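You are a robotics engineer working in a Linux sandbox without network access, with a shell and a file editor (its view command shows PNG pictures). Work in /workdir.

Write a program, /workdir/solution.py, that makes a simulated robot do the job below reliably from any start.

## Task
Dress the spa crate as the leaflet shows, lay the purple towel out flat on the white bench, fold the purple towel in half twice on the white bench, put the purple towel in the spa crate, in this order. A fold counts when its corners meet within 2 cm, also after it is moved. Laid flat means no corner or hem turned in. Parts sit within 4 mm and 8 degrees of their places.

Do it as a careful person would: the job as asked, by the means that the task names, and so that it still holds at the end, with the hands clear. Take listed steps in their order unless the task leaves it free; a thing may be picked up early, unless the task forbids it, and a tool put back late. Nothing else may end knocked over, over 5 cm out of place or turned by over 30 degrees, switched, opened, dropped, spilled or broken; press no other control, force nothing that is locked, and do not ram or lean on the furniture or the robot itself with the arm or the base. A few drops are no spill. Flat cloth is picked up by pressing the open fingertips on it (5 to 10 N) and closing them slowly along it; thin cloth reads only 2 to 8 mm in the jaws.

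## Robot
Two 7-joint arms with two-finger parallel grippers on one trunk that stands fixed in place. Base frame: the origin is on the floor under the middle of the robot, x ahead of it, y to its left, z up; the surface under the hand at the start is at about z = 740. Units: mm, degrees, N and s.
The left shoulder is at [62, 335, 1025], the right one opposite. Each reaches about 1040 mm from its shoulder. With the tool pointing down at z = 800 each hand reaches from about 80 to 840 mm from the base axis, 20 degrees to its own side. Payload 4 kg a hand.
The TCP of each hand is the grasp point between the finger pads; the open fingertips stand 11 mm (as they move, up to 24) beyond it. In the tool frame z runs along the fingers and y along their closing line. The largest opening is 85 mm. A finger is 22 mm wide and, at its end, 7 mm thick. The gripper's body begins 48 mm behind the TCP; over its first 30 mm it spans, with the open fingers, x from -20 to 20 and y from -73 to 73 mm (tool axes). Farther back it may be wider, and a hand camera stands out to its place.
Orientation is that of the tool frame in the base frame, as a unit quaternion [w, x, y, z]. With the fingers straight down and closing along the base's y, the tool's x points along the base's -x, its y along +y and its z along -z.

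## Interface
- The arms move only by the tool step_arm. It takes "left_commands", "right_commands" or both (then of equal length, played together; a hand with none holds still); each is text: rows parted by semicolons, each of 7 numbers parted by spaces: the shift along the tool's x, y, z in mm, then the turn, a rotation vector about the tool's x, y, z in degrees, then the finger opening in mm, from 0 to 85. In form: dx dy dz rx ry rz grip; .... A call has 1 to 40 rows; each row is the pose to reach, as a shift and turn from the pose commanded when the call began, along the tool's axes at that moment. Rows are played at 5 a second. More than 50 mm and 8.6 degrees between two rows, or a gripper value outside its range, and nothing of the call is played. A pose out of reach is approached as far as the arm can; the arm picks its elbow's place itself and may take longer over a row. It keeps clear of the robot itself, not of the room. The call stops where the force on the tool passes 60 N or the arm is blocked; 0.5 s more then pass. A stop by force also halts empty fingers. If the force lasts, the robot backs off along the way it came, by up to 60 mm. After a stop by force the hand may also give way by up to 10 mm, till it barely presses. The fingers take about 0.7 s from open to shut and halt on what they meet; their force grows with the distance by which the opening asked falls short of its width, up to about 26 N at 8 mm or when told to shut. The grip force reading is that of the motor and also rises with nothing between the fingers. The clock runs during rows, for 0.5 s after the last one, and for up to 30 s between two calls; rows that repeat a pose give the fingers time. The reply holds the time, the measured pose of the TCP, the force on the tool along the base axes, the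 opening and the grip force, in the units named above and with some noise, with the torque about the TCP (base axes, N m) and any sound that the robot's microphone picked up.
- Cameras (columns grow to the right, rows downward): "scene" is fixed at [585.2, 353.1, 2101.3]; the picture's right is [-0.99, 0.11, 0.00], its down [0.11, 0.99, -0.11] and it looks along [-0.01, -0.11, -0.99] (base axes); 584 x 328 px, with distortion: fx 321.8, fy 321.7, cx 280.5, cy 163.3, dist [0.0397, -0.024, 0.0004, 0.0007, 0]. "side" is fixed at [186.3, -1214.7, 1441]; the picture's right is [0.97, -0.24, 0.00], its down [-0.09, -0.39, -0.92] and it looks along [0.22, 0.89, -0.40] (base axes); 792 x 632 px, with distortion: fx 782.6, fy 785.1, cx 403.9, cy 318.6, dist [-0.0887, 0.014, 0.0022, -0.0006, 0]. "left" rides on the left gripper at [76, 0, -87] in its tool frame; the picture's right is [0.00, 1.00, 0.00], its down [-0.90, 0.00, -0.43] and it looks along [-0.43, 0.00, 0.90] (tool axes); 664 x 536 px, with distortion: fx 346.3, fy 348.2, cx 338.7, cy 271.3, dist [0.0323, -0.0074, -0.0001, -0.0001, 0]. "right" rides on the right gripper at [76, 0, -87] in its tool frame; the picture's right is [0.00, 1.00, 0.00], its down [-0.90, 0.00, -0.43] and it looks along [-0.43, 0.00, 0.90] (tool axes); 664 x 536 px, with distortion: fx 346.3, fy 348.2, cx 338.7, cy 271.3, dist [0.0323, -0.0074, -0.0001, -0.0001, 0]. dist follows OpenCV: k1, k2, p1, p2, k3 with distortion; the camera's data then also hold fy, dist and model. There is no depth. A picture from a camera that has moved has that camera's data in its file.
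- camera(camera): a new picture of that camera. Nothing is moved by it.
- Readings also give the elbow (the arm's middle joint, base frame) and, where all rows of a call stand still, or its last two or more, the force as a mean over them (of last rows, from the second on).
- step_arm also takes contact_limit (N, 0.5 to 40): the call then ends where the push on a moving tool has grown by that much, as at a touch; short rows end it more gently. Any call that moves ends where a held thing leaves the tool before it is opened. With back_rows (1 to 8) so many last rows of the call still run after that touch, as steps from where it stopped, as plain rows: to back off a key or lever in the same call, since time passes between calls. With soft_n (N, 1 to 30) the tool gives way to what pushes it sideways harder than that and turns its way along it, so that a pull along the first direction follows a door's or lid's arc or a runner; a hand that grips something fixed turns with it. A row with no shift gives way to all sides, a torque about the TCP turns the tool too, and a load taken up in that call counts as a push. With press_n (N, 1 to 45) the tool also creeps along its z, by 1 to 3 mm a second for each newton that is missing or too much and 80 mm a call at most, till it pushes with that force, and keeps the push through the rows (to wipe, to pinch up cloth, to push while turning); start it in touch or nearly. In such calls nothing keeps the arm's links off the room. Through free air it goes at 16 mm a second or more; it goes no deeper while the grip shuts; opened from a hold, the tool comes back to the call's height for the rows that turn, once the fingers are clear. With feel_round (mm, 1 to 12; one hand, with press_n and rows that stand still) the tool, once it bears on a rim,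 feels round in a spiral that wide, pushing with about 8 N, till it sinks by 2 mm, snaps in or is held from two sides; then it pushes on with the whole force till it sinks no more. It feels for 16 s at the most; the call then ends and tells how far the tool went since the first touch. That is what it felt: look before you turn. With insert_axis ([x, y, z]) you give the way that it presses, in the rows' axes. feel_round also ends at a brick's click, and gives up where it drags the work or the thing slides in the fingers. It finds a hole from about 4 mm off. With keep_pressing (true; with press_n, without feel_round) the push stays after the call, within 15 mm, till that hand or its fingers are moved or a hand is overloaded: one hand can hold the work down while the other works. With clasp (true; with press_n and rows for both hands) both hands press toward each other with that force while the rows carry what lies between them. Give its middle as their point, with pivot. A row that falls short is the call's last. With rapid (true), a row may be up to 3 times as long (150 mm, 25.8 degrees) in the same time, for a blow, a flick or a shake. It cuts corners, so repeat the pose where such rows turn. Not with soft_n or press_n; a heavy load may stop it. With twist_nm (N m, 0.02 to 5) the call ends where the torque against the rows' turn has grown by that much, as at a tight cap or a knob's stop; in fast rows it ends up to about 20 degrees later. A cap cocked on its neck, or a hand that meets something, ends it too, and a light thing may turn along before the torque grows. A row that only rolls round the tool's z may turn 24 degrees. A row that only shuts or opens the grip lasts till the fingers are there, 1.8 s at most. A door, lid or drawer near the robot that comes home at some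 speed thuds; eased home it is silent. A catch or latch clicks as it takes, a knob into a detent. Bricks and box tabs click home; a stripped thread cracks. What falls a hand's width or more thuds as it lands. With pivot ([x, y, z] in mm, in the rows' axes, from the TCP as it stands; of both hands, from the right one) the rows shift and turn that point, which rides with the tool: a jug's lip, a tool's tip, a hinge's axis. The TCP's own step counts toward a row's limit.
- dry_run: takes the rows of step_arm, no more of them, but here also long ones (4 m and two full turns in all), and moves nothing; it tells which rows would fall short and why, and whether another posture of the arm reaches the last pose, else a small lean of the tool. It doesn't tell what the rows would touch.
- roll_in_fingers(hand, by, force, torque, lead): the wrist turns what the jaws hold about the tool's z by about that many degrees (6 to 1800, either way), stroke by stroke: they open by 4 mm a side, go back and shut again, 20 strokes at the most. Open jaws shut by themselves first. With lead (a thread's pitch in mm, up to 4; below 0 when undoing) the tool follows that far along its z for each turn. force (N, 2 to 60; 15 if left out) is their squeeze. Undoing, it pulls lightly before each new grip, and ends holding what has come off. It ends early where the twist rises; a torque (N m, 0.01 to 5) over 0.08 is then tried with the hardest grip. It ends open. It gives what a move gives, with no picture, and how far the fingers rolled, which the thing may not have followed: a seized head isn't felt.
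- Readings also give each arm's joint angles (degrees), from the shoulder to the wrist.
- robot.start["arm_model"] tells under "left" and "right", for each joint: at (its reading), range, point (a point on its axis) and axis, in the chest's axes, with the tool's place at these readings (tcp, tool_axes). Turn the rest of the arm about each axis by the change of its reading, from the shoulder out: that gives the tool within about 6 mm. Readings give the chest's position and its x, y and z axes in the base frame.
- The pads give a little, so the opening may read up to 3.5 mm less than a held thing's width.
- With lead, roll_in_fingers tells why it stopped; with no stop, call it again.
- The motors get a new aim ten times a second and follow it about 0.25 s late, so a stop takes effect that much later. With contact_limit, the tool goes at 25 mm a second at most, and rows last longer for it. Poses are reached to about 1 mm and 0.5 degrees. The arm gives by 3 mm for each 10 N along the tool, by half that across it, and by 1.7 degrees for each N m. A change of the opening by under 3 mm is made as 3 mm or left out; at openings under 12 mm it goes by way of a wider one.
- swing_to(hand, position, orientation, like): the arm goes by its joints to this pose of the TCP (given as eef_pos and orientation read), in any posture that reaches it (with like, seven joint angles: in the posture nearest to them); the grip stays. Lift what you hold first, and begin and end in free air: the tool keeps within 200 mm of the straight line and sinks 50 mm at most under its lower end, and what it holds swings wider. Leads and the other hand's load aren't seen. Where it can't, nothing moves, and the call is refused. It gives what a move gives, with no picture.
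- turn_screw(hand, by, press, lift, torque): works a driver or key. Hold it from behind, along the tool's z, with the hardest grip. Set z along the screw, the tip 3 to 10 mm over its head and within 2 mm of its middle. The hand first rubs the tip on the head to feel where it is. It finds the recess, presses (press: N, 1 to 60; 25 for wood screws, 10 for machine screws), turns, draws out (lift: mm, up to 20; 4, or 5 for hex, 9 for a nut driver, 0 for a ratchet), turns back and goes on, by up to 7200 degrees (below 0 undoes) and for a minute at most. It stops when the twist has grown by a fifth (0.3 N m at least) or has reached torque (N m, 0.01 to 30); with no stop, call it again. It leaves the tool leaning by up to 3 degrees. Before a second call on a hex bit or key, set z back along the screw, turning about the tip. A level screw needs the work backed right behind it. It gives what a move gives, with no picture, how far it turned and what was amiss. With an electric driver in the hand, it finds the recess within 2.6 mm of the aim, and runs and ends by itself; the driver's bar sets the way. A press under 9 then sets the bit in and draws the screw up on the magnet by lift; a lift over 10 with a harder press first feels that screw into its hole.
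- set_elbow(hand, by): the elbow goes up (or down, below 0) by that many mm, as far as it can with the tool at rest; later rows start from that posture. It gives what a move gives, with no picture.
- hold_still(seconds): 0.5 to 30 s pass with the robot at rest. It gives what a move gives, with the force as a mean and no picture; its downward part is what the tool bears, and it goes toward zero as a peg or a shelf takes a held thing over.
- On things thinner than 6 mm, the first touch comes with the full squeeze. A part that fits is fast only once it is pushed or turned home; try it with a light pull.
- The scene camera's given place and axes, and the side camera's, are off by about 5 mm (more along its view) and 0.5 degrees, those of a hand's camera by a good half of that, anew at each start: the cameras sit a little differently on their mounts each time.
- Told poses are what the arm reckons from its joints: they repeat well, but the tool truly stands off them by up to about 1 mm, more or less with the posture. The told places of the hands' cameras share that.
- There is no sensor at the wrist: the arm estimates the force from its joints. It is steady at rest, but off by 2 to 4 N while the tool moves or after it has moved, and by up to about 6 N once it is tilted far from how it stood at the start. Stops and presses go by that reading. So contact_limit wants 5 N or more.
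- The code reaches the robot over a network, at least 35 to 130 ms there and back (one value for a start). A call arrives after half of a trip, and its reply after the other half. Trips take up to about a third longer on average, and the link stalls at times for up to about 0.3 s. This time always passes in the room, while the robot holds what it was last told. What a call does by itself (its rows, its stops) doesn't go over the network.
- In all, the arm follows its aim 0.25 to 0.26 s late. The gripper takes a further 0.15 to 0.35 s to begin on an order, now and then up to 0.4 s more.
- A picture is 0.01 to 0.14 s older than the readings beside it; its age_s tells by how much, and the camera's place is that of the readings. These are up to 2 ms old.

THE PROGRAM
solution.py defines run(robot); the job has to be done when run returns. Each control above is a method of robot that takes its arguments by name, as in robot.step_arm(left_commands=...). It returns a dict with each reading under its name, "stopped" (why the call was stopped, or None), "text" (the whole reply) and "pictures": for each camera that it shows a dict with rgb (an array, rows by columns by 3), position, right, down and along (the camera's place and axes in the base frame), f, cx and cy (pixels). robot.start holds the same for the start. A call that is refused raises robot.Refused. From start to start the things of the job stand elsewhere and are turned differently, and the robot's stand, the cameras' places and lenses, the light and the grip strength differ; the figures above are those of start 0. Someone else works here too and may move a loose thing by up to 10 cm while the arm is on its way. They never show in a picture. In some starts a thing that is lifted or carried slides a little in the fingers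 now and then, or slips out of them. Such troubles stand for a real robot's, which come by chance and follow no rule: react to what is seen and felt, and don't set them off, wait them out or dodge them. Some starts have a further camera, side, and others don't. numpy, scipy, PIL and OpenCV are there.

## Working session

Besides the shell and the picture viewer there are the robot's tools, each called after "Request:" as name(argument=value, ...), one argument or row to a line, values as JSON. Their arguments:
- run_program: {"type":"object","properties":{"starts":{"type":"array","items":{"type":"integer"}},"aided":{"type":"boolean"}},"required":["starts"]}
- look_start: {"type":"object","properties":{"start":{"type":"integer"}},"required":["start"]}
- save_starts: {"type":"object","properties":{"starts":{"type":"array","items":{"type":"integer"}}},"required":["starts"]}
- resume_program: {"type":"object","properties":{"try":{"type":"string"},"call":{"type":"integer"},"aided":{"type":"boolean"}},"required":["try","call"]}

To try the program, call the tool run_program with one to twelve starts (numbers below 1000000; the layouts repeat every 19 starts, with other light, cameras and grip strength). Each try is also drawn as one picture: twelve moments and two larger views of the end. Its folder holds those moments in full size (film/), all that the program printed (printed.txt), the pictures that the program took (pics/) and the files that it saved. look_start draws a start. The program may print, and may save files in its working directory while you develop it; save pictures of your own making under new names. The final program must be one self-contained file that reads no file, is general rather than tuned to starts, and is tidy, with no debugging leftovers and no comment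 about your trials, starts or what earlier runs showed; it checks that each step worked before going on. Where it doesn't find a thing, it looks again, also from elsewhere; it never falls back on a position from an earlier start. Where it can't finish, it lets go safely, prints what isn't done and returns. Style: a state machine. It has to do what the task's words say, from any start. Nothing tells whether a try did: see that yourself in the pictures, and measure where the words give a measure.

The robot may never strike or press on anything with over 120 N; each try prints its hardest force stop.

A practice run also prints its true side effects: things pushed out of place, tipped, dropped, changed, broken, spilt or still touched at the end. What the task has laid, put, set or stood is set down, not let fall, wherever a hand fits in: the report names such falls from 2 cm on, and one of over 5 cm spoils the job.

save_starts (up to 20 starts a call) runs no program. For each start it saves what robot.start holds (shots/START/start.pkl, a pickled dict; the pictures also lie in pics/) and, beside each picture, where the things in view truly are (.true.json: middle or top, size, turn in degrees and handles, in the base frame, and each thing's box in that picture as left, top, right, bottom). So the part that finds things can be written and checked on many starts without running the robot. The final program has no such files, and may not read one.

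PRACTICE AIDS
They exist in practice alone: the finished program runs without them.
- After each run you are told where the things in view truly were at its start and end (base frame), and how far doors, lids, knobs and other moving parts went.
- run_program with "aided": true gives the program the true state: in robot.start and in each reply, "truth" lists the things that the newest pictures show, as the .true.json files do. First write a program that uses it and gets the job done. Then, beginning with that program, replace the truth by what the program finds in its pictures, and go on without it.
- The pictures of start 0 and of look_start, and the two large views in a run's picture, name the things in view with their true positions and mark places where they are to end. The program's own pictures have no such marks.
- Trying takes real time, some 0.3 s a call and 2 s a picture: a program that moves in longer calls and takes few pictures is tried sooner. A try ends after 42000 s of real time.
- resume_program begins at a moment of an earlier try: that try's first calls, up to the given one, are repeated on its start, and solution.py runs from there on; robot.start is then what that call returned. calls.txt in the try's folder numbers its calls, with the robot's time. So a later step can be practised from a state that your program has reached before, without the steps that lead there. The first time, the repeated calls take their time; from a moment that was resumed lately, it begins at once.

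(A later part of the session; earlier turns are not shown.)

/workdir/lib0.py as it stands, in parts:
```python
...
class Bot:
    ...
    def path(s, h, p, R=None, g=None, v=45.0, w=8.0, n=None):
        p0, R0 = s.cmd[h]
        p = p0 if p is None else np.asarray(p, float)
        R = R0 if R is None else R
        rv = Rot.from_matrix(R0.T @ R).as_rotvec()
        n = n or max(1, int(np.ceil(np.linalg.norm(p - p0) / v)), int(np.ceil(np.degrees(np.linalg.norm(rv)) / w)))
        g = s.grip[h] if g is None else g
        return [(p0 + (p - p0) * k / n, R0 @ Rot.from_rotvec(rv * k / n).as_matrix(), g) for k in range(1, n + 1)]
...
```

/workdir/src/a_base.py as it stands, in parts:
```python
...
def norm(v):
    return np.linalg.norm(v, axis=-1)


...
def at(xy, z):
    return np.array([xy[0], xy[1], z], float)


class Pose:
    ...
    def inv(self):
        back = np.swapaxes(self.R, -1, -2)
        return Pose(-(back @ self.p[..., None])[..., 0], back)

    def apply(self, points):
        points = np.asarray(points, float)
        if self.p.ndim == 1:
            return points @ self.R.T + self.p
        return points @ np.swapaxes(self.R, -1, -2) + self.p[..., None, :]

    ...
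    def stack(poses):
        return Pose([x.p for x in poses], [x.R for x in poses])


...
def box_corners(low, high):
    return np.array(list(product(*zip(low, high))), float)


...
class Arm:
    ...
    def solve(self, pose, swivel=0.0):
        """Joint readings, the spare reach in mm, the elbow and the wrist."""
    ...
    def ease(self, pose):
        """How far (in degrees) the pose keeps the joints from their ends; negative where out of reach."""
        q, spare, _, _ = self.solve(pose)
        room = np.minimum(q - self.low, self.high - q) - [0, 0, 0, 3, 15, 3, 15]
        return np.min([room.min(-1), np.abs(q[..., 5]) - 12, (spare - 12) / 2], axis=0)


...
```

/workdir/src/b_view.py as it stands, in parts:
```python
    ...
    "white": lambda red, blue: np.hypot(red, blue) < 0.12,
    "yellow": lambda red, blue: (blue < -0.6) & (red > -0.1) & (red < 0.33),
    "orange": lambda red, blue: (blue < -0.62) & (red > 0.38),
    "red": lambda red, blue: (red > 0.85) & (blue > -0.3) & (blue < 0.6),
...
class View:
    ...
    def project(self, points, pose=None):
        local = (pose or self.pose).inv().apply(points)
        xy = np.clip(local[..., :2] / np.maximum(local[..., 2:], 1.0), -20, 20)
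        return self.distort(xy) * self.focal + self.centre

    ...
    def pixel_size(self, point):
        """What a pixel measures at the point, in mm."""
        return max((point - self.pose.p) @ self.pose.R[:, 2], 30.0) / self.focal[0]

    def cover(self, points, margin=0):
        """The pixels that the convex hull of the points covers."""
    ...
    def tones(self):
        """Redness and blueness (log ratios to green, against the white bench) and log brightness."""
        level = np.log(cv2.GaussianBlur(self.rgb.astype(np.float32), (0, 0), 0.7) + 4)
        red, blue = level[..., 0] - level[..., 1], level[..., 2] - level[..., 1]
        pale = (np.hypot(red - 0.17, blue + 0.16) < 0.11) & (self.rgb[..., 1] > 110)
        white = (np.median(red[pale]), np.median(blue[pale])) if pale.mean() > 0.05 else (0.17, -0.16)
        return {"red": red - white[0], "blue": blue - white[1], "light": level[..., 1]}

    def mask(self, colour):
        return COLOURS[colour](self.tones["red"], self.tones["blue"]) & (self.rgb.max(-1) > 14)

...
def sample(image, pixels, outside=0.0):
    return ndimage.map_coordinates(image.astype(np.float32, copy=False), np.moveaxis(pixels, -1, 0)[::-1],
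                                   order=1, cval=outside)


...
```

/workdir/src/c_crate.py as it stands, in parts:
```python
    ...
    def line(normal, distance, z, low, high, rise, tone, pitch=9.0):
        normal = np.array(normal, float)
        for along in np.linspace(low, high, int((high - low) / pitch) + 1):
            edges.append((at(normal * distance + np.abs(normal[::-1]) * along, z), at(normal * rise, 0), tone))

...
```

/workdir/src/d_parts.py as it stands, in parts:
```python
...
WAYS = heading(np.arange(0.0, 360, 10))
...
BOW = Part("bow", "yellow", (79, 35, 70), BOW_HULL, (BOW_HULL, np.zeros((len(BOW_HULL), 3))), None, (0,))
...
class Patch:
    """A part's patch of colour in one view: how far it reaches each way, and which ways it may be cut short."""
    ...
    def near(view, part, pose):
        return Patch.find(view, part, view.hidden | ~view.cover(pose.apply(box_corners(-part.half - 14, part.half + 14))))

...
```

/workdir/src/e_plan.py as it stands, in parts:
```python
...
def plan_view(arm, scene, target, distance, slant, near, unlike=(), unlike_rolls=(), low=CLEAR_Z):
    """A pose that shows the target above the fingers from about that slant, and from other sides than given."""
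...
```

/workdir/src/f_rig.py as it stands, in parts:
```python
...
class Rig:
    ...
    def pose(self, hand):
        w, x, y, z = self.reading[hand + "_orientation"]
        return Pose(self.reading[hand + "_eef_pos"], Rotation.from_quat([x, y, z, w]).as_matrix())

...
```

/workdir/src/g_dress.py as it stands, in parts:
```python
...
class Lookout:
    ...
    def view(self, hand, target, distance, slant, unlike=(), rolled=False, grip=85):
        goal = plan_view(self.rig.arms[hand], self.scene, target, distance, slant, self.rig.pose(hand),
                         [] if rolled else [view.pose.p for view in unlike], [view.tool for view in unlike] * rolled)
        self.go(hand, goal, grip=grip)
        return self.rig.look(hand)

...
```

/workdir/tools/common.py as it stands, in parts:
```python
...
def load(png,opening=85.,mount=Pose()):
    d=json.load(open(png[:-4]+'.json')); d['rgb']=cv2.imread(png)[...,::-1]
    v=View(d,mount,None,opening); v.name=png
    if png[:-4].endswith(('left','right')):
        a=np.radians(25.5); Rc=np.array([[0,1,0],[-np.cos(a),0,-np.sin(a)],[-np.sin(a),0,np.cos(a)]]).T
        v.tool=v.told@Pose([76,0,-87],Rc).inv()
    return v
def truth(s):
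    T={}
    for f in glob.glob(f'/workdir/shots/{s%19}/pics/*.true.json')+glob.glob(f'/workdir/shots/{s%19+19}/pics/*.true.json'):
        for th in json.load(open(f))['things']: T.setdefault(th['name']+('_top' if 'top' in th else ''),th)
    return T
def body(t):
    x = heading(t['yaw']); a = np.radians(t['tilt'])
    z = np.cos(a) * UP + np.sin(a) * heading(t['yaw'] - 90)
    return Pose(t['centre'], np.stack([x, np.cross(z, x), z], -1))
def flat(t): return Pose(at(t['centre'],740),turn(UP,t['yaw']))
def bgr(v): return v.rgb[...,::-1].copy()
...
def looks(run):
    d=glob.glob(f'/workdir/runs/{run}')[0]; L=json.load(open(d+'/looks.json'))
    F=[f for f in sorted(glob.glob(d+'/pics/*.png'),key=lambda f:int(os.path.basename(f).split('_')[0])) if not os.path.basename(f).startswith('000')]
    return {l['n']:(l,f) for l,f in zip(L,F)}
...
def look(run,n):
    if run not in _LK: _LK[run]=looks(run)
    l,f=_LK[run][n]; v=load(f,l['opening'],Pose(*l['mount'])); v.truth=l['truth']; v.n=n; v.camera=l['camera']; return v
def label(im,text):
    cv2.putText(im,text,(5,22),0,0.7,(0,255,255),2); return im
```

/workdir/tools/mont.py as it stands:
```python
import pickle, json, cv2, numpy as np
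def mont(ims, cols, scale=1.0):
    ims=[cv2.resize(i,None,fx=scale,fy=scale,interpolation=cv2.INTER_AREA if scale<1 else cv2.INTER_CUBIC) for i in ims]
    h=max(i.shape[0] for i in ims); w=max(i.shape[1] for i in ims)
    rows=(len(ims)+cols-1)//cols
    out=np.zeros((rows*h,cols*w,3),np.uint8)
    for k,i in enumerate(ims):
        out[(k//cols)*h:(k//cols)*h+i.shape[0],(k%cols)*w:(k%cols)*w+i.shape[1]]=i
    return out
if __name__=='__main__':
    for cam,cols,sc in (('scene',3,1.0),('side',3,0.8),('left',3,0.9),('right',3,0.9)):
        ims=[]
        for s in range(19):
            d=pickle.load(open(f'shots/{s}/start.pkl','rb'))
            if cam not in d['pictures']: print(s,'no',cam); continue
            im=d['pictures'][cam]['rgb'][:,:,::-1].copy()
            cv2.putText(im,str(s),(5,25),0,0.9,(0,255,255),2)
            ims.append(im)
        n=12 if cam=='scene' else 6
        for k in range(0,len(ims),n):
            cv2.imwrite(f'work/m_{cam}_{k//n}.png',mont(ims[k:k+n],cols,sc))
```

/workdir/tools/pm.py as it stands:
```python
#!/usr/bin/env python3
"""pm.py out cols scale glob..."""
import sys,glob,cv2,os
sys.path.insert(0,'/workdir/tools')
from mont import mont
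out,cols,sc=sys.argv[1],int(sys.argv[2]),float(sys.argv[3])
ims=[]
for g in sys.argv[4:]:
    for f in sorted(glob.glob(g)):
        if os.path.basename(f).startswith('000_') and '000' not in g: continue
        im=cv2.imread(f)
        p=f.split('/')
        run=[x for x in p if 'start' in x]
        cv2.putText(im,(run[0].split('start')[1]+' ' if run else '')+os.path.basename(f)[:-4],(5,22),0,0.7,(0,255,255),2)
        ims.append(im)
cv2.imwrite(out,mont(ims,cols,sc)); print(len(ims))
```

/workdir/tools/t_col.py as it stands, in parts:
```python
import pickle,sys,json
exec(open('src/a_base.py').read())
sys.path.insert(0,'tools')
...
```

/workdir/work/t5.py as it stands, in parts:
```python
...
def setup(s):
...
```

```bash
cd /workdir && cat > work/t9.py <<'EOF'
exec(open('/workdir/tools/common.py').read())
for d in sorted(glob.glob('/workdir/runs/01[01]_*')):
    run=os.path.basename(d); last=None
    for n,(l,f) in looks(run).items():
        if l['camera']=='scene' or not 70<l['opening']<81: continue
        v=look(run,n); t=v.truth['yellow clip bow']; B=body(t)
        if norm(B.p-v.tool.p)>40 or t['tilt']>8: continue
        if last and n-last<12: continue
        last=n; H=v.tool.inv()@B; T=B.inv()@v.tool
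        print(run,n,'tilt',t['tilt'],'tcp in bow',T.p,'closing axis in bow',np.degrees(T.R[:,1]*np.sign(T.R[0,1]))[1:],'tool z',T.R[:,2],l['opening'])
EOF
python3 work/t9.py; grep -n -B6 -A3 "leant" runs/011_start8/log.txt | cut -c1-200 | tail -12; grep -l leant runs/01*/log.txt
```

```text
011_start11 255 tilt 1 tcp in bow [ 0.49  6.16 -2.98] closing axis in bow [0.67 0.18] tool z [ 0.01 -0.54 -0.84] 78.5
011_start11 270 tilt 3 tcp in bow [-0.04  5.81 -2.68] closing axis in bow [ 0.79 -0.97] tool z [-0.01 -0.53 -0.85] 78.8
011_start13 225 tilt 8 tcp in bow [ 1.41  5.52 -1.  ] closing axis in bow [-0.24 -0.61] tool z [-0.01 -0.59 -0.81] 78.5
011_start13 240 tilt 6 tcp in bow [ 0.91  5.37 -1.16] closing axis in bow [ 0.36 -2.62] tool z [-0.03 -0.57 -0.82] 78.8
011_start15 178 tilt 4 tcp in bow [-0.93  6.29  0.41] closing axis in bow [-1.94 -0.32] tool z [-0.03 -0.67 -0.74] 78.4
011_start18 205 tilt 1 tcp in bow [-0.45  5.43 -3.02] closing axis in bow [-0.41 -0.12] tool z [-0.01 -0.58 -0.81] 78.7
011_start7 190 tilt 4 tcp in bow [-0.13  5.71  1.7 ] closing axis in bow [2.72 0.03] tool z [ 0.03 -0.66 -0.75] 78.8
011_start7 205 tilt 3 tcp in bow [-0.42  5.86  2.43] closing axis in bow [ 3.12 -0.4 ] tool z [ 0.03 -0.65 -0.76] 78.8
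011_start7 248 tilt 8 tcp in bow [ 0.8   5.59 -0.68] closing axis in bow [2.08 0.79] tool z [ 0.03 -0.68 -0.73] 78.5
011_start7 263 tilt 7 tcp in bow [ 0.53  4.75 -1.01] closing axis in bow [ 1.58 -0.65] tool z [ 0.01 -0.67 -0.74] 78.8
011_start9 161 tilt 0 tcp in bow [0.24 6.98 2.1 ] closing axis in bow [ 1.57 -0.35] tool z [ 0.01 -0.41 -0.91] 78.4
85-search #221 t=449 real=1363 bow 
86:    #224 step_arm row 20 (left hand): the arm was blocked (f ['leant'] ['the left forearm leant on something, up to 90 N'] ('l', [250.6, 283.5, 1070.0], [-0.7, 0.1, 0.9], 85.1)
87-    pose [225, 223] bow err [-3.5  1.2  0.8] dz 4 dx 8 True 
88-inspect #225 t=459 real=1388 bow 
89-    pose [227, 230] bow err [-1.8 -0.6  1. ] dz 1 dx 12 False 
90-    pose [227, 230, 232] bow err [-2.3 -0.   2.5] dz 6 dx 8 False 
91-    pose [230, 232, 234] bow err [-4.2  1.7 -0.2] dz 10 dx 6 False BAD
92-search #234 t=473 real=1433 bow 
93:    #237 step_arm row 19 (left hand): the arm was blocked (u ['leant'] ['the left upper arm leant on something, up to 72 N'] ('l', [253.0, 285.6, 1069.7], [-0.4, -0.1, 1.4], 85.1)
94-    pose [238, 236] bow err [-2.7  0.5  1.3] dz 3 dx 9 False 
95-inspect #238 t=481 real=1459 bow 
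96-    pose [240, 242] bow err [-2.6 -0.7  0.6] dz 2 dx 9 False 
runs/011_start8/log.txt
```

```bash
cd /workdir && cat > work/t10.py <<'EOF'
exec(open('/workdir/work/t5.py').read().split("if __name__")[0])
arms,sc=setup(8)
for n in (221,223,225,234,236,238):
    v=look('011_start8',n); q,sp,e,w=arms['left'].solve(v.tool); print(n,v.camera,v.tool.p,v.tool.R[:,2],'q',q.round(),'elbow',e.round(),'wrist',w.round(),'ease',arms['left'].ease(v.tool).round())
g=plan_view(arms['left'],sc,at((336,296),740),480,34,look('011_start8',223).tool,[look('011_start8',223).pose.p]); print(g.p,g.R[:,2],arms['left'].solve(g)[0],arms['left'].solve(g)[2:])
print(arms['left'].low,arms['left'].high,arms['left'].upper,arms['left'].lower,arms['left'].hand)
EOF
python3 work/t10.py; ls runs/011_start8/film; sed -n 222,226p runs/011_start8/calls.txt
```

```text
221 left [326.8  179.76 940.64] [-0.    0.58 -0.81] q [ 51.  27.  -0. 105.  22.  79.  -1.] elbow [ 180.  182. 1400.] wrist [ 328.   -1. 1192.] ease 35.0
223 left [ 270.66  145.08 1083.61] [ 0.2   0.36 -0.91] q [ 63.   4.  -0. 101.  20.  90.  34.] elbow [  72.  307. 1445.] wrist [ 208.   35. 1366.] ease 24.0
225 left [ 250.99  284.2  1070.07] [ 0.26 -0.04 -0.97] q [ 17. -28.   0. 123.   2.  70. -55.] elbow [-128.  388. 1397.] wrist [ 172.  296. 1369.] ease 19.0
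234 left [324.6  182.31 938.84] [-0.    0.59 -0.81] q [ 51.  27.   0. 105.  22.  78.  -1.] elbow [ 179.  182. 1401.] wrist [ 325.    1. 1189.] ease 36.0
236 left [ 269.5   146.7  1083.95] [ 0.2   0.35 -0.91] q [ 63.   3.  -0. 101.  20.  89.  34.] elbow [  70.  310. 1445.] wrist [ 207.   38. 1367.] ease 25.0
238 left [ 253.47  286.17 1069.87] [ 0.25 -0.01 -0.97] q [ 19. -27.   0. 123.   5.  70. -54.] elbow [-120.  394. 1400.] wrist [ 175.  289. 1369.] ease 19.0
[ 211.14  482.32 1052.51] [ 0.29 -0.51 -0.81] [ -79.01    4.74   -0.    111.99  -22.69   91.86 -135.89] (array([  66.63,  364.21, 1444.3 ]), array([ 120.18,  639.87, 1302.9 ]))
[-175. -126. -175.    2. -175. -117. -175.] [175. 126. 175. 145. 175. 117. 175.] 420.8397438455641 314.4046755377534 309.5019547595782
00_0s.png
01_27s.png
02_60s.png
03_91s.png
04_121s.png
05_157s.png
06_188s.png
07_234s.png
08_302s.png
09_382s.png
10_476s.png
11_536s.png
222 452.5 s step_arm
223 452.6 s camera
224 458.6 s step_arm
225 458.7 s camera
226 462.9 s step_arm
```

View /workdir/runs/011_start8/film/10_476s.png

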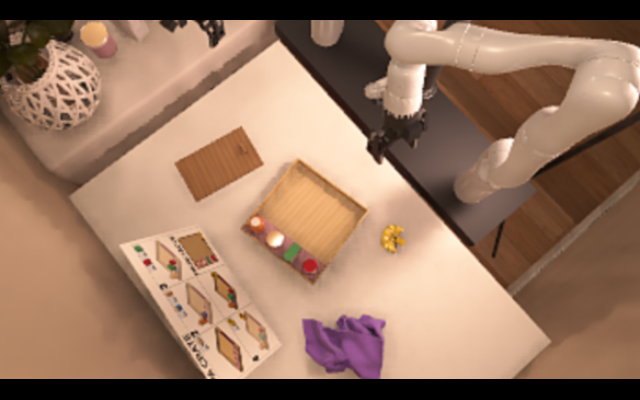

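```bash
cd /workdir && python3 tools/pm.py work/a.png 2 1.2 shots/8/pics/000_s*.png; ls shots/*/pics/000_side.png | wc -l
```

```text
2
38
```

View /workdir/work/a.png

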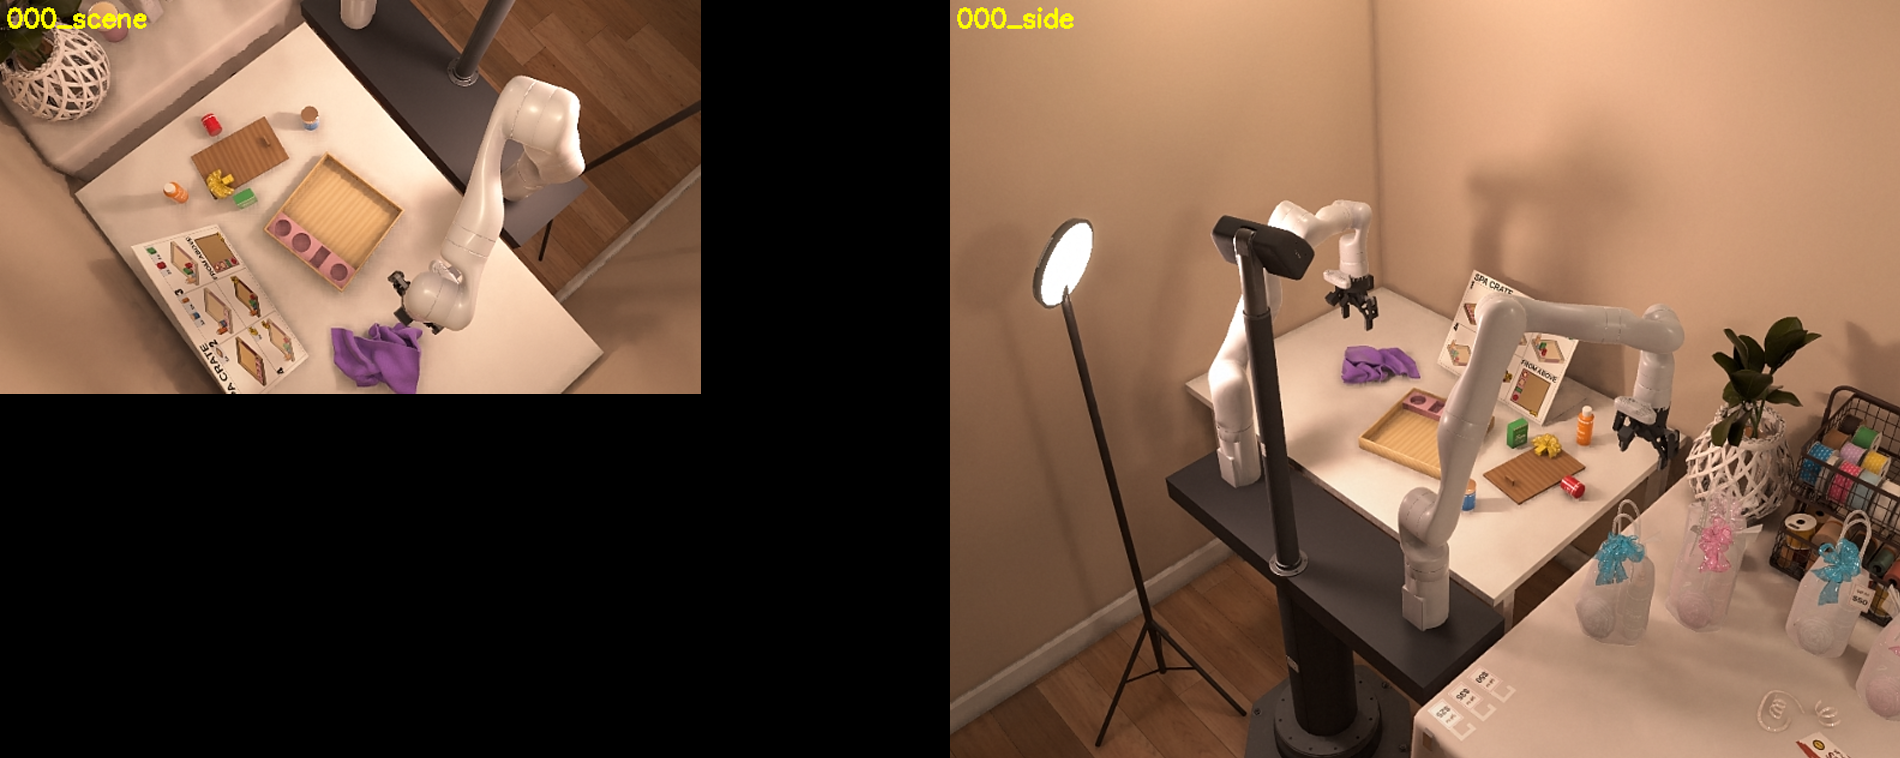

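```bash
cd /workdir && cat > work/t11.py <<'EOF'
exec(open('/workdir/tools/common.py').read())
data=[]
for d in sorted(glob.glob('/workdir/runs/01[01]_*')):
    run=os.path.basename(d)
    for n,(l,f) in looks(run).items():
        if l['camera']=='scene' or n<27: continue
        t=l['truth'].get('yellow clip bow')
        if not t: continue
        z=t['centre'][2]
        kind='flat' if t['tilt']==80 and z in (753,761) else 'seat' if t['tilt']==0 and z in (799,801) and l['opening']>82 else 'other' if z<770 else None
        if not kind: continue
        v=look(run,n); B=body(t); px=v.project(B.p)
        if norm(v.pose.p-B.p)>400 or not (60<px[0]<v.size[0]-60 and 60<px[1]<v.size[1]-60): continue
        c=v.cover(B.apply(BOW.hull))
        if (c&v.hidden).sum()>0.02*c.sum() or (c&v.mask('yellow')).sum()<0.5*c.sum(): continue
        data.append((run,n,kind))
pickle.dump(data,open('/workdir/work/bowviews.pkl','wb')); print(Counter(k for _,_,k in data))
g=np.stack(np.meshgrid(np.arange(-45,45.1,1.5),np.arange(-24,24.1,1.5),np.arange(-42,42.1,1.5),indexing='ij'),-1)
votes={}
for kind in ('flat','seat'):
    s=np.zeros(g.shape[:3]); k=0
    for run,n,kk in data:
        if kk!=kind: continue
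        v=look(run,n); B=body(v.truth['yellow clip bow'])
        m=ndimage.binary_closing(v.mask('yellow'),iterations=2)
        s+=sample(m,v.project(B.apply(g.reshape(-1,3)))).reshape(s.shape); k+=1
    votes[kind]=s/k
pickle.dump((g,votes),open('/workdir/work/bowvox.pkl','wb'))
ims=[]
for kind in votes:
    for ax in range(3):
        im=np.clip((votes[kind].max(ax)-0.5)*2,0,1); keep=[a for a in range(3) if a!=ax]
        big=cv2.cvtColor(cv2.resize((im.T[::-1]*255).astype(np.uint8),None,fx=7.5,fy=7.5,interpolation=cv2.INTER_NEAREST),cv2.COLOR_GRAY2BGR)
        lo=g[0,0,0][keep]
        for p in BOW.hull:
            q=(p[keep]-lo)*5+3.75; cv2.circle(big,(int(q[0]),int(big.shape[0]-q[1])),4,(0,0,255),-1)
        ims.append(cv2.copyMakeBorder(big,0,440-big.shape[0],0,470-big.shape[1],cv2.BORDER_CONSTANT,value=(60,0,0)))
cv2.imwrite('/workdir/work/a.png',mont(ims,3,1))
EOF
python3 work/t11.py
```

```text
Counter({'flat': 187, 'other': 59, 'seat': 8})
```

View /workdir/work/a.png

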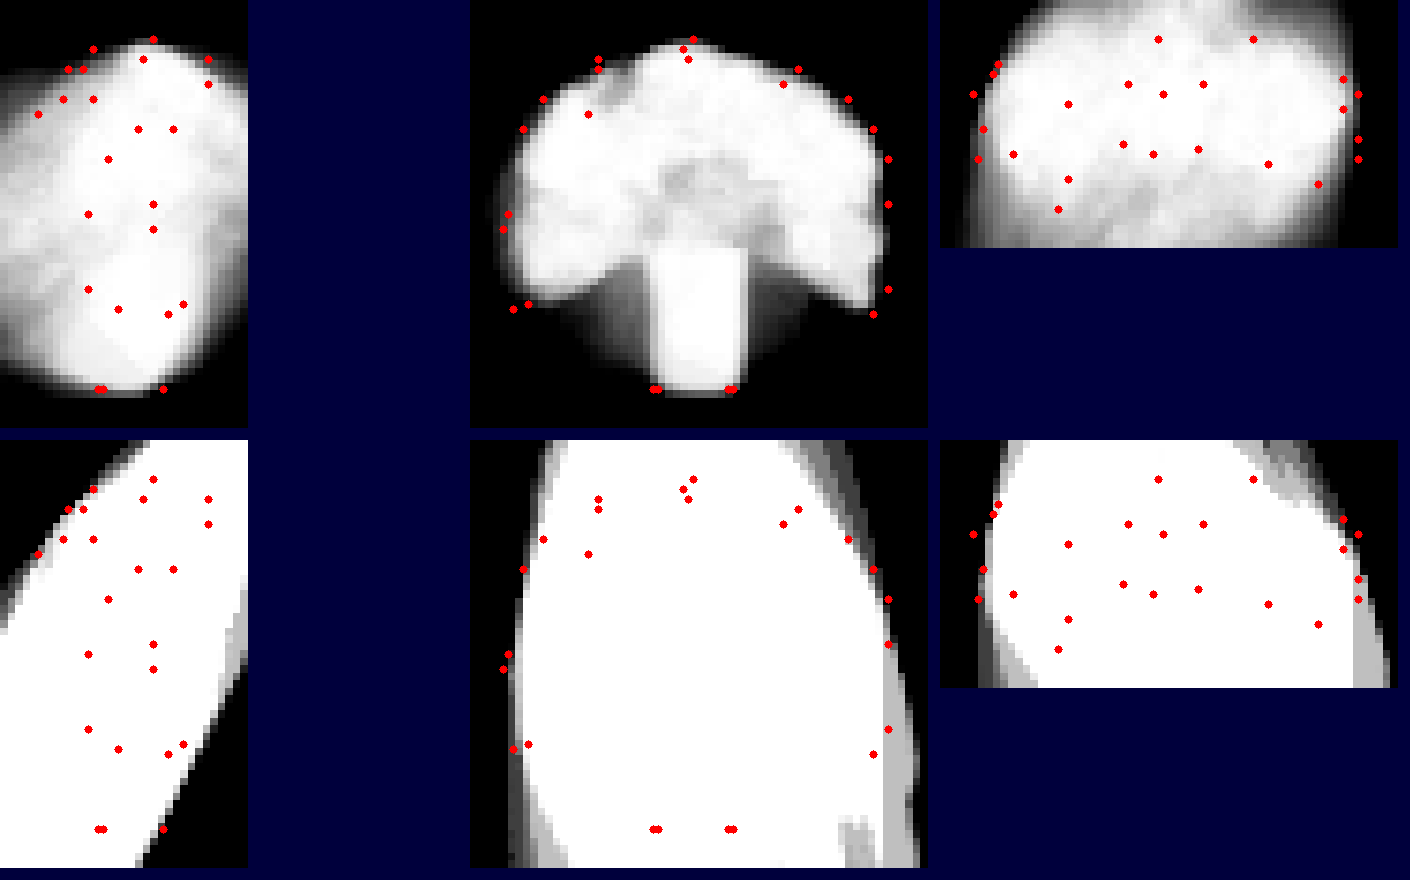

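```bash
cd /workdir && cat > work/t12.py <<'EOF'
exec(open('/workdir/tools/common.py').read())
ims=[]
for run,ns in [('011_start10',(200,203,213,215)),('011_start16',(191,193,199,201)),('011_start6',(183,186)),('011_start13',(225,240))]:
  for n in ns:
    v=look(run,n); B=body(v.truth['yellow clip bow']); im=bgr(v)
    m=v.mask('yellow'); c=v.project(B.p).astype(int); r=int(60/v.pixel_size(B.p)); S=380/(2*r)
    im=cv2.copyMakeBorder(im,200,200,200,200,0); m=np.pad(m,200); c2=c+200
    big=cv2.resize(im[c2[1]-r:c2[1]+r,c2[0]-r:c2[0]+r],(380,380),interpolation=cv2.INTER_CUBIC)
    mm=cv2.resize(m[c2[1]-r:c2[1]+r,c2[0]-r:c2[0]+r].astype(np.uint8),(380,380),interpolation=cv2.INTER_NEAREST)
    cv2.drawContours(big,cv2.findContours(mm,cv2.RETR_LIST,cv2.CHAIN_APPROX_NONE)[0],-1,(255,0,0),1)
    q=((v.project(B.apply(BOW.hull))-c+r+.5)*S).astype(np.int32); cv2.polylines(big,[cv2.convexHull(q)],True,(0,0,255),1)
    ims.append(label(big,run[9:]+' '+str(n)))
cv2.imwrite('/workdir/work/a.png',mont(ims,4,1))
EOF
python3 work/t12.py
```

```text
(no output)
```

View /workdir/work/a.png

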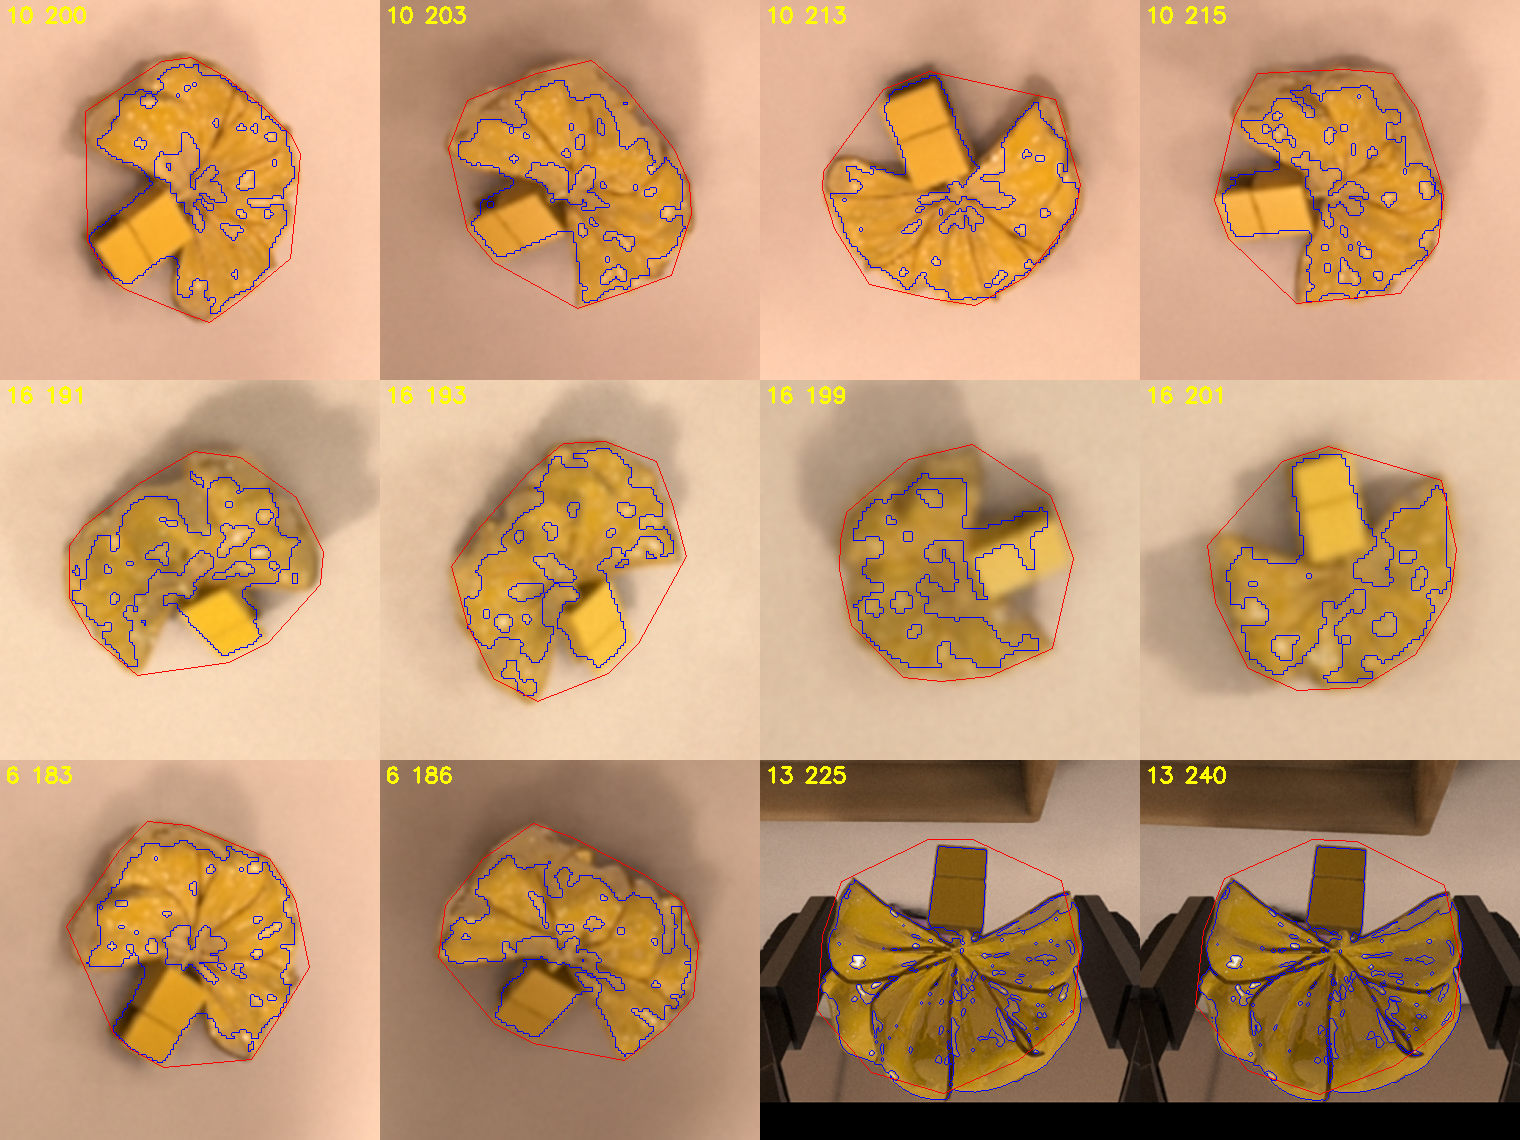

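```bash
cd /workdir && cat > work/t13.py <<'EOF'
exec(open('/workdir/tools/common.py').read())
data=pickle.load(open('/workdir/work/bowviews.pkl','rb')); g,votes=pickle.load(open('/workdir/work/bowvox.pkl','rb'))
core=g[votes['flat']>0.9]
H={k:np.zeros((150,150)) for k in ('bow','crate','board','bench')}
def add(k,v,m):
    if m.sum()>50: H[k]+=np.histogram2d(v.tones['blue'][m],v.tones['red'][m],150,[[-1.3,0.2],[-0.4,1.1]])[0]/m.sum()
for run,n,kind in data[::2]:
    v=look(run,n); B=body(v.truth['yellow clip bow'])
    if kind=='flat':
        m=np.zeros(v.rgb.shape[:2],np.uint8); q=v.project(B.apply(core)).round().astype(int); m[q[:,1].clip(0,535),q[:,0].clip(0,663)]=1
        add('bow',v,ndimage.binary_closing(m,iterations=2)&~v.hidden)
    nb=~v.cover(B.apply(BOW.hull),8)&~v.hidden
    C=flat(v.truth['spa crate']); add('crate',v,v.cover(C.apply(box_corners((-20,-128,0),(132,128,34))))&nb)
    if 'spa goods board' in v.truth: add('board',v,v.cover(flat(v.truth['spa goods board']).apply(box_corners((-60,-105,8),(60,105,8))))&nb)
    if B.p[2]<754: add('bench',v,v.cover(B.apply(BOW.hull),25)&nb)
ims=[]
for k,h in H.items():
    im=cv2.applyColorMap(np.clip(np.log1p(h/h.sum()*20000)*45,0,255).astype(np.uint8),cv2.COLORMAP_INFERNO); im=cv2.resize(im,None,fx=3,fy=3,interpolation=0)
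    for x in (0,0.5): cv2.line(im,(int((x+.4)*300),0),(int((x+.4)*300),450),(90,90,90))
    for y in (0,-0.5,-1): cv2.line(im,(0,int((y+1.3)*300)),(450,int((y+1.3)*300)),(90,90,90))
    ims.append(label(im,k))
cv2.imwrite('/workdir/work/a.png',mont(ims,4,0.9))
EOF
python3 work/t13.py
```

```text
(no output)
```

View /workdir/work/a.png

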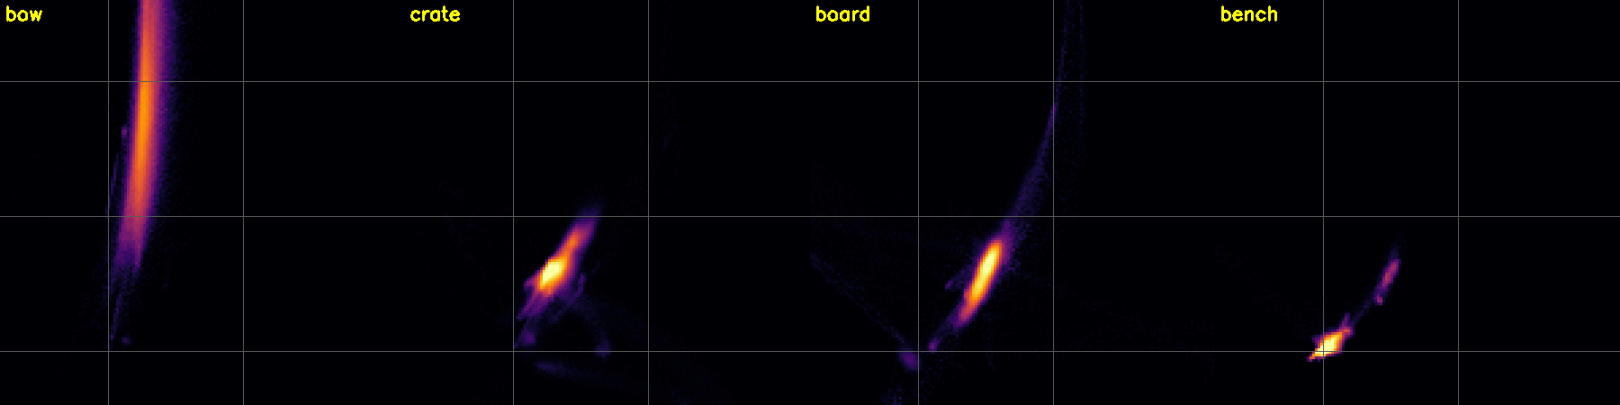

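```bash
cd /workdir && python3 - <<'EOF'
def sub(f,a,b):
    s=open(f).read(); assert a in s,(f,a); open(f,'w').write(s.replace(a,b,1))
sub('src/b_view.py','''    "yellow": lambda red, blue: (blue < -0.6) & (red > -0.1) & (red < 0.33),
''','''    "yellow": lambda red, blue: ndimage.binary_dilation((blue < -0.6) & (red > -0.1) & (red < 0.33), iterations=10,
                                                        mask=(blue < -0.27) & (red > -0.1) & (red < -0.36 * blue)),
''')
sub('src/a_base.py',"return np.min([room.min(-1), np.abs(q[..., 5]) - 12, (spare - 12) / 2], axis=0)","return np.min([room.min(-1), np.abs(q[..., 5]) - 12, (spare - 12) / 2, q[..., 1] + 12], axis=0)")
sub('src/a_base.py','''"""How far (in degrees) the pose keeps the joints from their ends; negative where out of reach."""''','''"""How far (in degrees) the pose keeps the joints from their ends and the upper arm from leaning back."""''')
EOF
cat > work/t14.py <<'EOF'
exec(open('/workdir/tools/common.py').read())
from scipy.optimize import least_squares
data=pickle.load(open('/workdir/work/bowviews.pkl','rb'))
P=[]; cnt=Counter()
for run,n,kind in data:
    if kind=='other': continue
    v=look(run,n); t=v.truth['yellow clip bow']; B=body(t); key=(run,tuple(t['centre'])); cnt[key]+=1
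    if cnt[key]>8: continue
    p=Patch.near(v,BOW,B); 
    if p: P.append([p,B,key])
print(len(P),len({k for _,_,k in P}))
H=BOW.hull.copy()
def res(H):
    out=[]
    for p,B,_ in P:
        d=((p.view.project(B.apply(H))@WAYS[:,:2].T).max(0)-p.reach)*p.view.pixel_size(B.p)
        out.append((d-d.reshape(2,18)[::-1].ravel()*0)*~p.cut)
    return np.concatenate(out)
print('before',np.std(res(H)),np.mean(res(H)))
H0=H.copy()
for it in range(4):
    J=[];R=[]
    for p,B,_ in P:
        f=lambda h:(p.view.project(B.apply(h))@WAYS[:,:2].T)
        s=p.view.pixel_size(B.p); a=f(H); k=a.argmax(0); d=(a.max(0)-p.reach)*s
        j=np.zeros((36,len(H),3))
        for ax in range(3): j[np.arange(36),k,ax]=(f(H+np.eye(3)[ax]*0.1)-a)[k,np.arange(36)]*s/0.1
        A=WAYS[~p.cut,:2]; Q=np.eye(len(A))-0.8*A@np.linalg.pinv(A)
        J.append(Q@j.reshape(36,-1)[~p.cut]); R.append(Q@d[~p.cut])
    J=np.vstack(J);R=np.concatenate(R); w=1/(1+(R/1.5)**2)
    H=H-np.linalg.solve(J.T*w@J+1.0*np.eye(J.shape[1]),J.T@(w*R)+1.0*(H-H0).ravel()).reshape(-1,3)
    print(np.sqrt(np.mean(R**2)),np.std(res(H)))
print([tuple(int(x) for x in h) for h in H.round()]); np.save('/workdir/work/hull.npy',H.round())
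EOF
python3 work/t14.py
```

```text
145 30
before 1.6823854735636439 0.1468102084182657
1.2590926973904248 1.541419807185574
1.0759725376418499 1.5095237729206674
1.0285151730892932 1.498363242124771
1.008844988094705 1.4931455623689982
[(7, 7, -36), (-7, 7, -36), (6, -5, -35), (-8, -4, -35), (36, 8, -21), (-34, 11, -17), (38, -3, -13), (-37, -1, -19), (39, 6, 1), (-39, 7, -5), (38, -2, 12), (-39, -6, -2), (36, 1, 17), (-35, 7, 16), (31, -10, 23), (-33, -7, 22), (18, 15, 26), (-23, 4, 30), (21, -6, 29), (-19, -12, 28), (-1, 16, 31), (-3, -5, 32), (-1, 6, 36), (-23, -18, 20)]
```

```bash
cd /workdir && show(){ echo "== $1"; sed -n "/$2/,/$3/p" runs/011_start$1/log.txt | grep -v "^inspect\|^bring" | sed 's/from err.*->/->/; s/step_arm row//; s/(.* hand): touch by as much as was//; s/\[\] \[\]//; s/real=[0-9]*//; s/dx 0//' | cut -c1-105 | head -$4; }; show 11 "^take.*jar" "^put_back" 22; show 11 "^take.*candle" "^take.*soap" 18; show 13 "^take.*candle" "^put_back" 14; show 4 "^take.*candle.*seat True" "^put_back" 12; show 10 "^take.*candle" "^take.*soap" 12;  show 15 "^take.*jar" "^take.*bottle" 10; show 12 "^take.*bow" "^RES" 14
```

```text
== 11
take #29 t=75  jar right merit 203 seat True lean 22 open 74 hold [ 0.  0. 24.] 
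    follow #32 jar -> err [ 1.6 -1.2  0.1] dz 4 
    follow #38 jar -> err [ 1.1 -4.5 -2.1] dz 3 
    follow #40 jar -> err [-1.6 -3.4 -2.5] dz 7 
seat #40 t=99  jar 
    follow #43 jar -> err [-2.  -3.8 -2.8] dz 9 
    #45  9 (right hand): touch by as much as wa  ('r', [697.0, 76.7, 822.3], [0.1, 1.2, 0.8], 46.0)
    follow #48 jar -> err [-1.2 -2.8  0.4] dz 7 
    #50  7 (right hand): touch by as much as wa  ('r', [696.0, 75.4, 821.9], [0.8, -0.4, 1.1], 46.0)
    follow #53 jar -> none
    #55  7 (right hand): touch by as much as wa  ('r', [695.5, 73.8, 821.1], [0.0, 0.4, -1.1], 46.0)
    follow #58 jar -> err [-1.7 -2.2  0.3] dz 11 
    #60  7 (right hand): touch by as much as wa  ('r', [697.0, 76.3, 822.3], [-0.4, 0.3, -0.3], 45.6)
    follow #63 jar -> err [-1.6 -2.8  0.9] dz 11 
    #65  7 (right hand): touch by as much as wa  ('r', [694.3, 71.5, 819.9], [-0.3, 0.7, 0.7], 45.6)
    follow #68 jar -> none
    #70  6 (right hand): touch by as much as wa  ('r', [697.8, 77.6, 822.5], [-0.6, -1.2, 2.1], 45.6)
put_back #71 t=137  jar 
take #82 t=160  jar right merit 204 seat True lean 22 open 74 hold [ 0.  0. 24.] 
    follow #84 jar -> err [0.6 0.7 0.6] dz 1 
    follow #90 jar -> err [-0.2 -3.2 -1.9] dz 8 
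    follow #92 jar -> err [-1.1 -1.9 -1.6] dz 5 
== 11
take #157 t=280  candle left merit 189 seat True lean 23 open 68 hold [ 0.  0. 30.] 
    follow #160 candle -> err [-1.4 -1.4 -1.8] dz 0 
    follow #167 candle -> err [-5.7  1.6 -2.7] dz 43 
    crate [169] err [ 0.1 -1. ] share 15/16
    follow #169 candle -> err [-3.3 -3.6 -3.9] dz 8 
seat #169 t=309  candle 
    follow #172 candle -> err [-3.7 -4.  -4.7] dz 9 
    #174  9   ('l', [694.2, 199.9, 815.8], [-1.9, -1.7, -0.2], 39.5)
    follow #177 candle -> err [-3.8 -3.1 -5.2] dz 8 
    #179  9   ('l', [694.5, 200.1, 815.7], [-0.1, -1.0, -0.4], 39.5)
    follow #182 candle -> err [-3.1 -3.6 -4.8] dz 9 
    #184  9   ('l', [693.1, 198.4, 814.8], [-0.6, -0.8, 0.3], 39.5)
    follow #187 candle -> err [-3.1 -3.6 -5.1] dz 9 
    #189  9   ('l', [695.8, 201.2, 816.7], [-1.0, -0.3, 0.0], 39.5)
    follow #192 candle -> err [-3.5 -4.  -4.4] dz 9 
    #194  9   ('l', [691.7, 196.8, 811.7], [-1.1, -1.5, 0.0], 39.5)
check_part #197 t=347  candle 
    pose [208, 210] soap err [ 0.2 -0.2 -0.1] dz 1  True 
== 13
take #82 t=178  candle right merit 197 seat True lean 14 open 68 hold [ 0.  0. 30.] 
    follow #84 candle -> err [ 3.1 -1.3  0.2] dz 4 
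    crate [90] err [2.8 0.9] share 141/145
    follow #90 candle -> err [ 3.6 -5.2 -2.2] dz 12 
    crate [92] err [2.3 0.7] share 31/37
    follow #92 candle -> err [-1.9 -1.6 -2.5] dz 9 
seat #92 t=198  candle 
    follow #95 candle -> err [-3.7 -1.4 -4. ] dz 6 
    #97  8 (right hand): touch by as much as wa  ('r', [567.9, 136.3, 821.0], [4.1, 0.8, -2.6], 39.5)
    follow #100 candle -> err [-3.8 -1.2 -6.2] dz 16 
    #102  8 (right hand): touch by as much as wa  ('r', [568.6, 136.4, 821.2], [2.8, 2.3, -0.6], 39.5)
    follow #105 candle -> err [-3.5 -1.2 -6.9] dz 16 
    #107  9 (right hand): touch by as much as wa  ('r', [566.7, 136.1, 820.4], [4.4, 1.0, -0.5], 39.5)
    follow #110 candle -> err [-4.2 -0.5 -6.2] dz 16 
== 4
take #115 t=250  candle right merit 178 seat True lean 37 open 68 hold [ 1.6 11.9 26. ] 
    follow #117 candle -> err [ 0.5  2.7 -2.1] dz 1 
    follow #123 candle -> err [-0.2  1.2 -1.4] dz 24 
    crate [125] err [0.3 0.1] share 25/27
    follow #125 candle -> err [ 0.5 -0.4 -0.4] dz 4 
seat #125 t=272  candle 
    follow #128 candle -> err [ 1.2 -1.2 -0.5] dz 3 
    #130  8 (right hand): touch by as much as wa  ('r', [414.7, 157.8, 812.4], [-2.9, -2.9, -1.1], 39.6)
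    follow #133 candle -> err [ 3.2 -1.2 -0. ] dz 5 
    #135  7 (right hand): touch by as much as wa  ('r', [414.6, 157.7, 812.5], [-4.9, -0.6, 1.8], 39.6)
    follow #138 candle -> err [ 4.8 -2.7  1.8] dz 6 
    #140  7 (right hand): touch by as much as wa  ('r', [418.1, 156.1, 809.6], [-5.3, -0.6, 4.1], 39.6)
== 10
take #81 t=179  candle right merit 181 seat True lean 23 open 68 hold [ 0.  0. 30.] 
    follow #83 candle -> err [-1.7 -1.9 -2.1] dz 5 
    follow #89 candle -> err [-5.8 -2.3 -3.5] dz 23 
    crate [91] err [0.7 0.9] share 51/65
    follow #91 candle -> err [-3.1 -4.8 -5.9] dz 11 
seat #91 t=196  candle 
    follow #94 candle -> err [-3.3 -3.8 -4.4] dz 10 
    #96  8 (right hand): touch by as much as wa  ('r', [746.0, -14.3, 817.2], [-0.2, -0.5, 0.3], 40.0)
    follow #99 candle -> err [-3.7 -2.5 -5. ] dz 13 
    #101  8 (right hand): touch by as much as wa  ('r', [746.3, -14.6, 817.4], [-1.9, -0.5, 1.3], 40.0)
    follow #104 candle -> err [-3.8 -3.5 -6.4] dz 12 
    #106  9 (right hand): touch by as much as wa  ('r', [745.0, -15.5, 816.0], [-1.1, 0.6, 0.9], 40.0)
== 15
take #28 t=77  jar right merit 208 seat True lean 22 open 74 hold [ 0.  0. 24.] 
    follow #30 jar -> err [ 0.1 -0.8  0.1] dz 0 
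    #32  6 (right hand): touch by as much as wa  ('r', [508.2, -294.3, 826.1], [-1.4, 1.0, -0.4], 74.5)
    pose [35, 37] jar err [ 0.9 -0.9  1.3] dz 0  True 
    pose [35, 37] candle err [ 5.4  6.9 -5.3] dz 16  True BAD
take #37 t=96  jar right merit 208 seat True lean 23 open 74 hold [ 0.  0. 24.] 
    follow #39 jar -> err [ 0.3 -0.5  0.7] dz 1 
    follow #45 jar -> err [ 0.1 -0.3 -0.7] dz 12 
    follow #47 jar -> err [ 2.7 -0.9  0.3] dz 1 
seat #47 t=118  jar 
== 12
take #187 t=366  bow right merit 159 seat True lean 36 open 85 hold [0.6 8.5 3. ] 
    follow #189 bow -> err [ 1.1  0.2 -1.9] dz 1 dx 4
    crate [196] err [0.6 1.1] share 65/72
    crate [196] err [0.6 1.1] share 65/74
    crate [199] err [0.5 0.1] share 62/63
    crate [199] err [0.5 0.1] share 68/71
    crate [202] err [0.6 0.2] share 62/75
    crate [202] err [0.5 0.4] share 63/84
    crate [206] err [1.1 0.7] share 65/73
    crate [206] err [1.1 0.7] share 65/74
    crate [209] err [0.9 0.1] share 62/62
    crate [209] err [0.9 0.1] share 66/70
    state = state()
  File "solution.py", line 1334, in bring_to_seat
```

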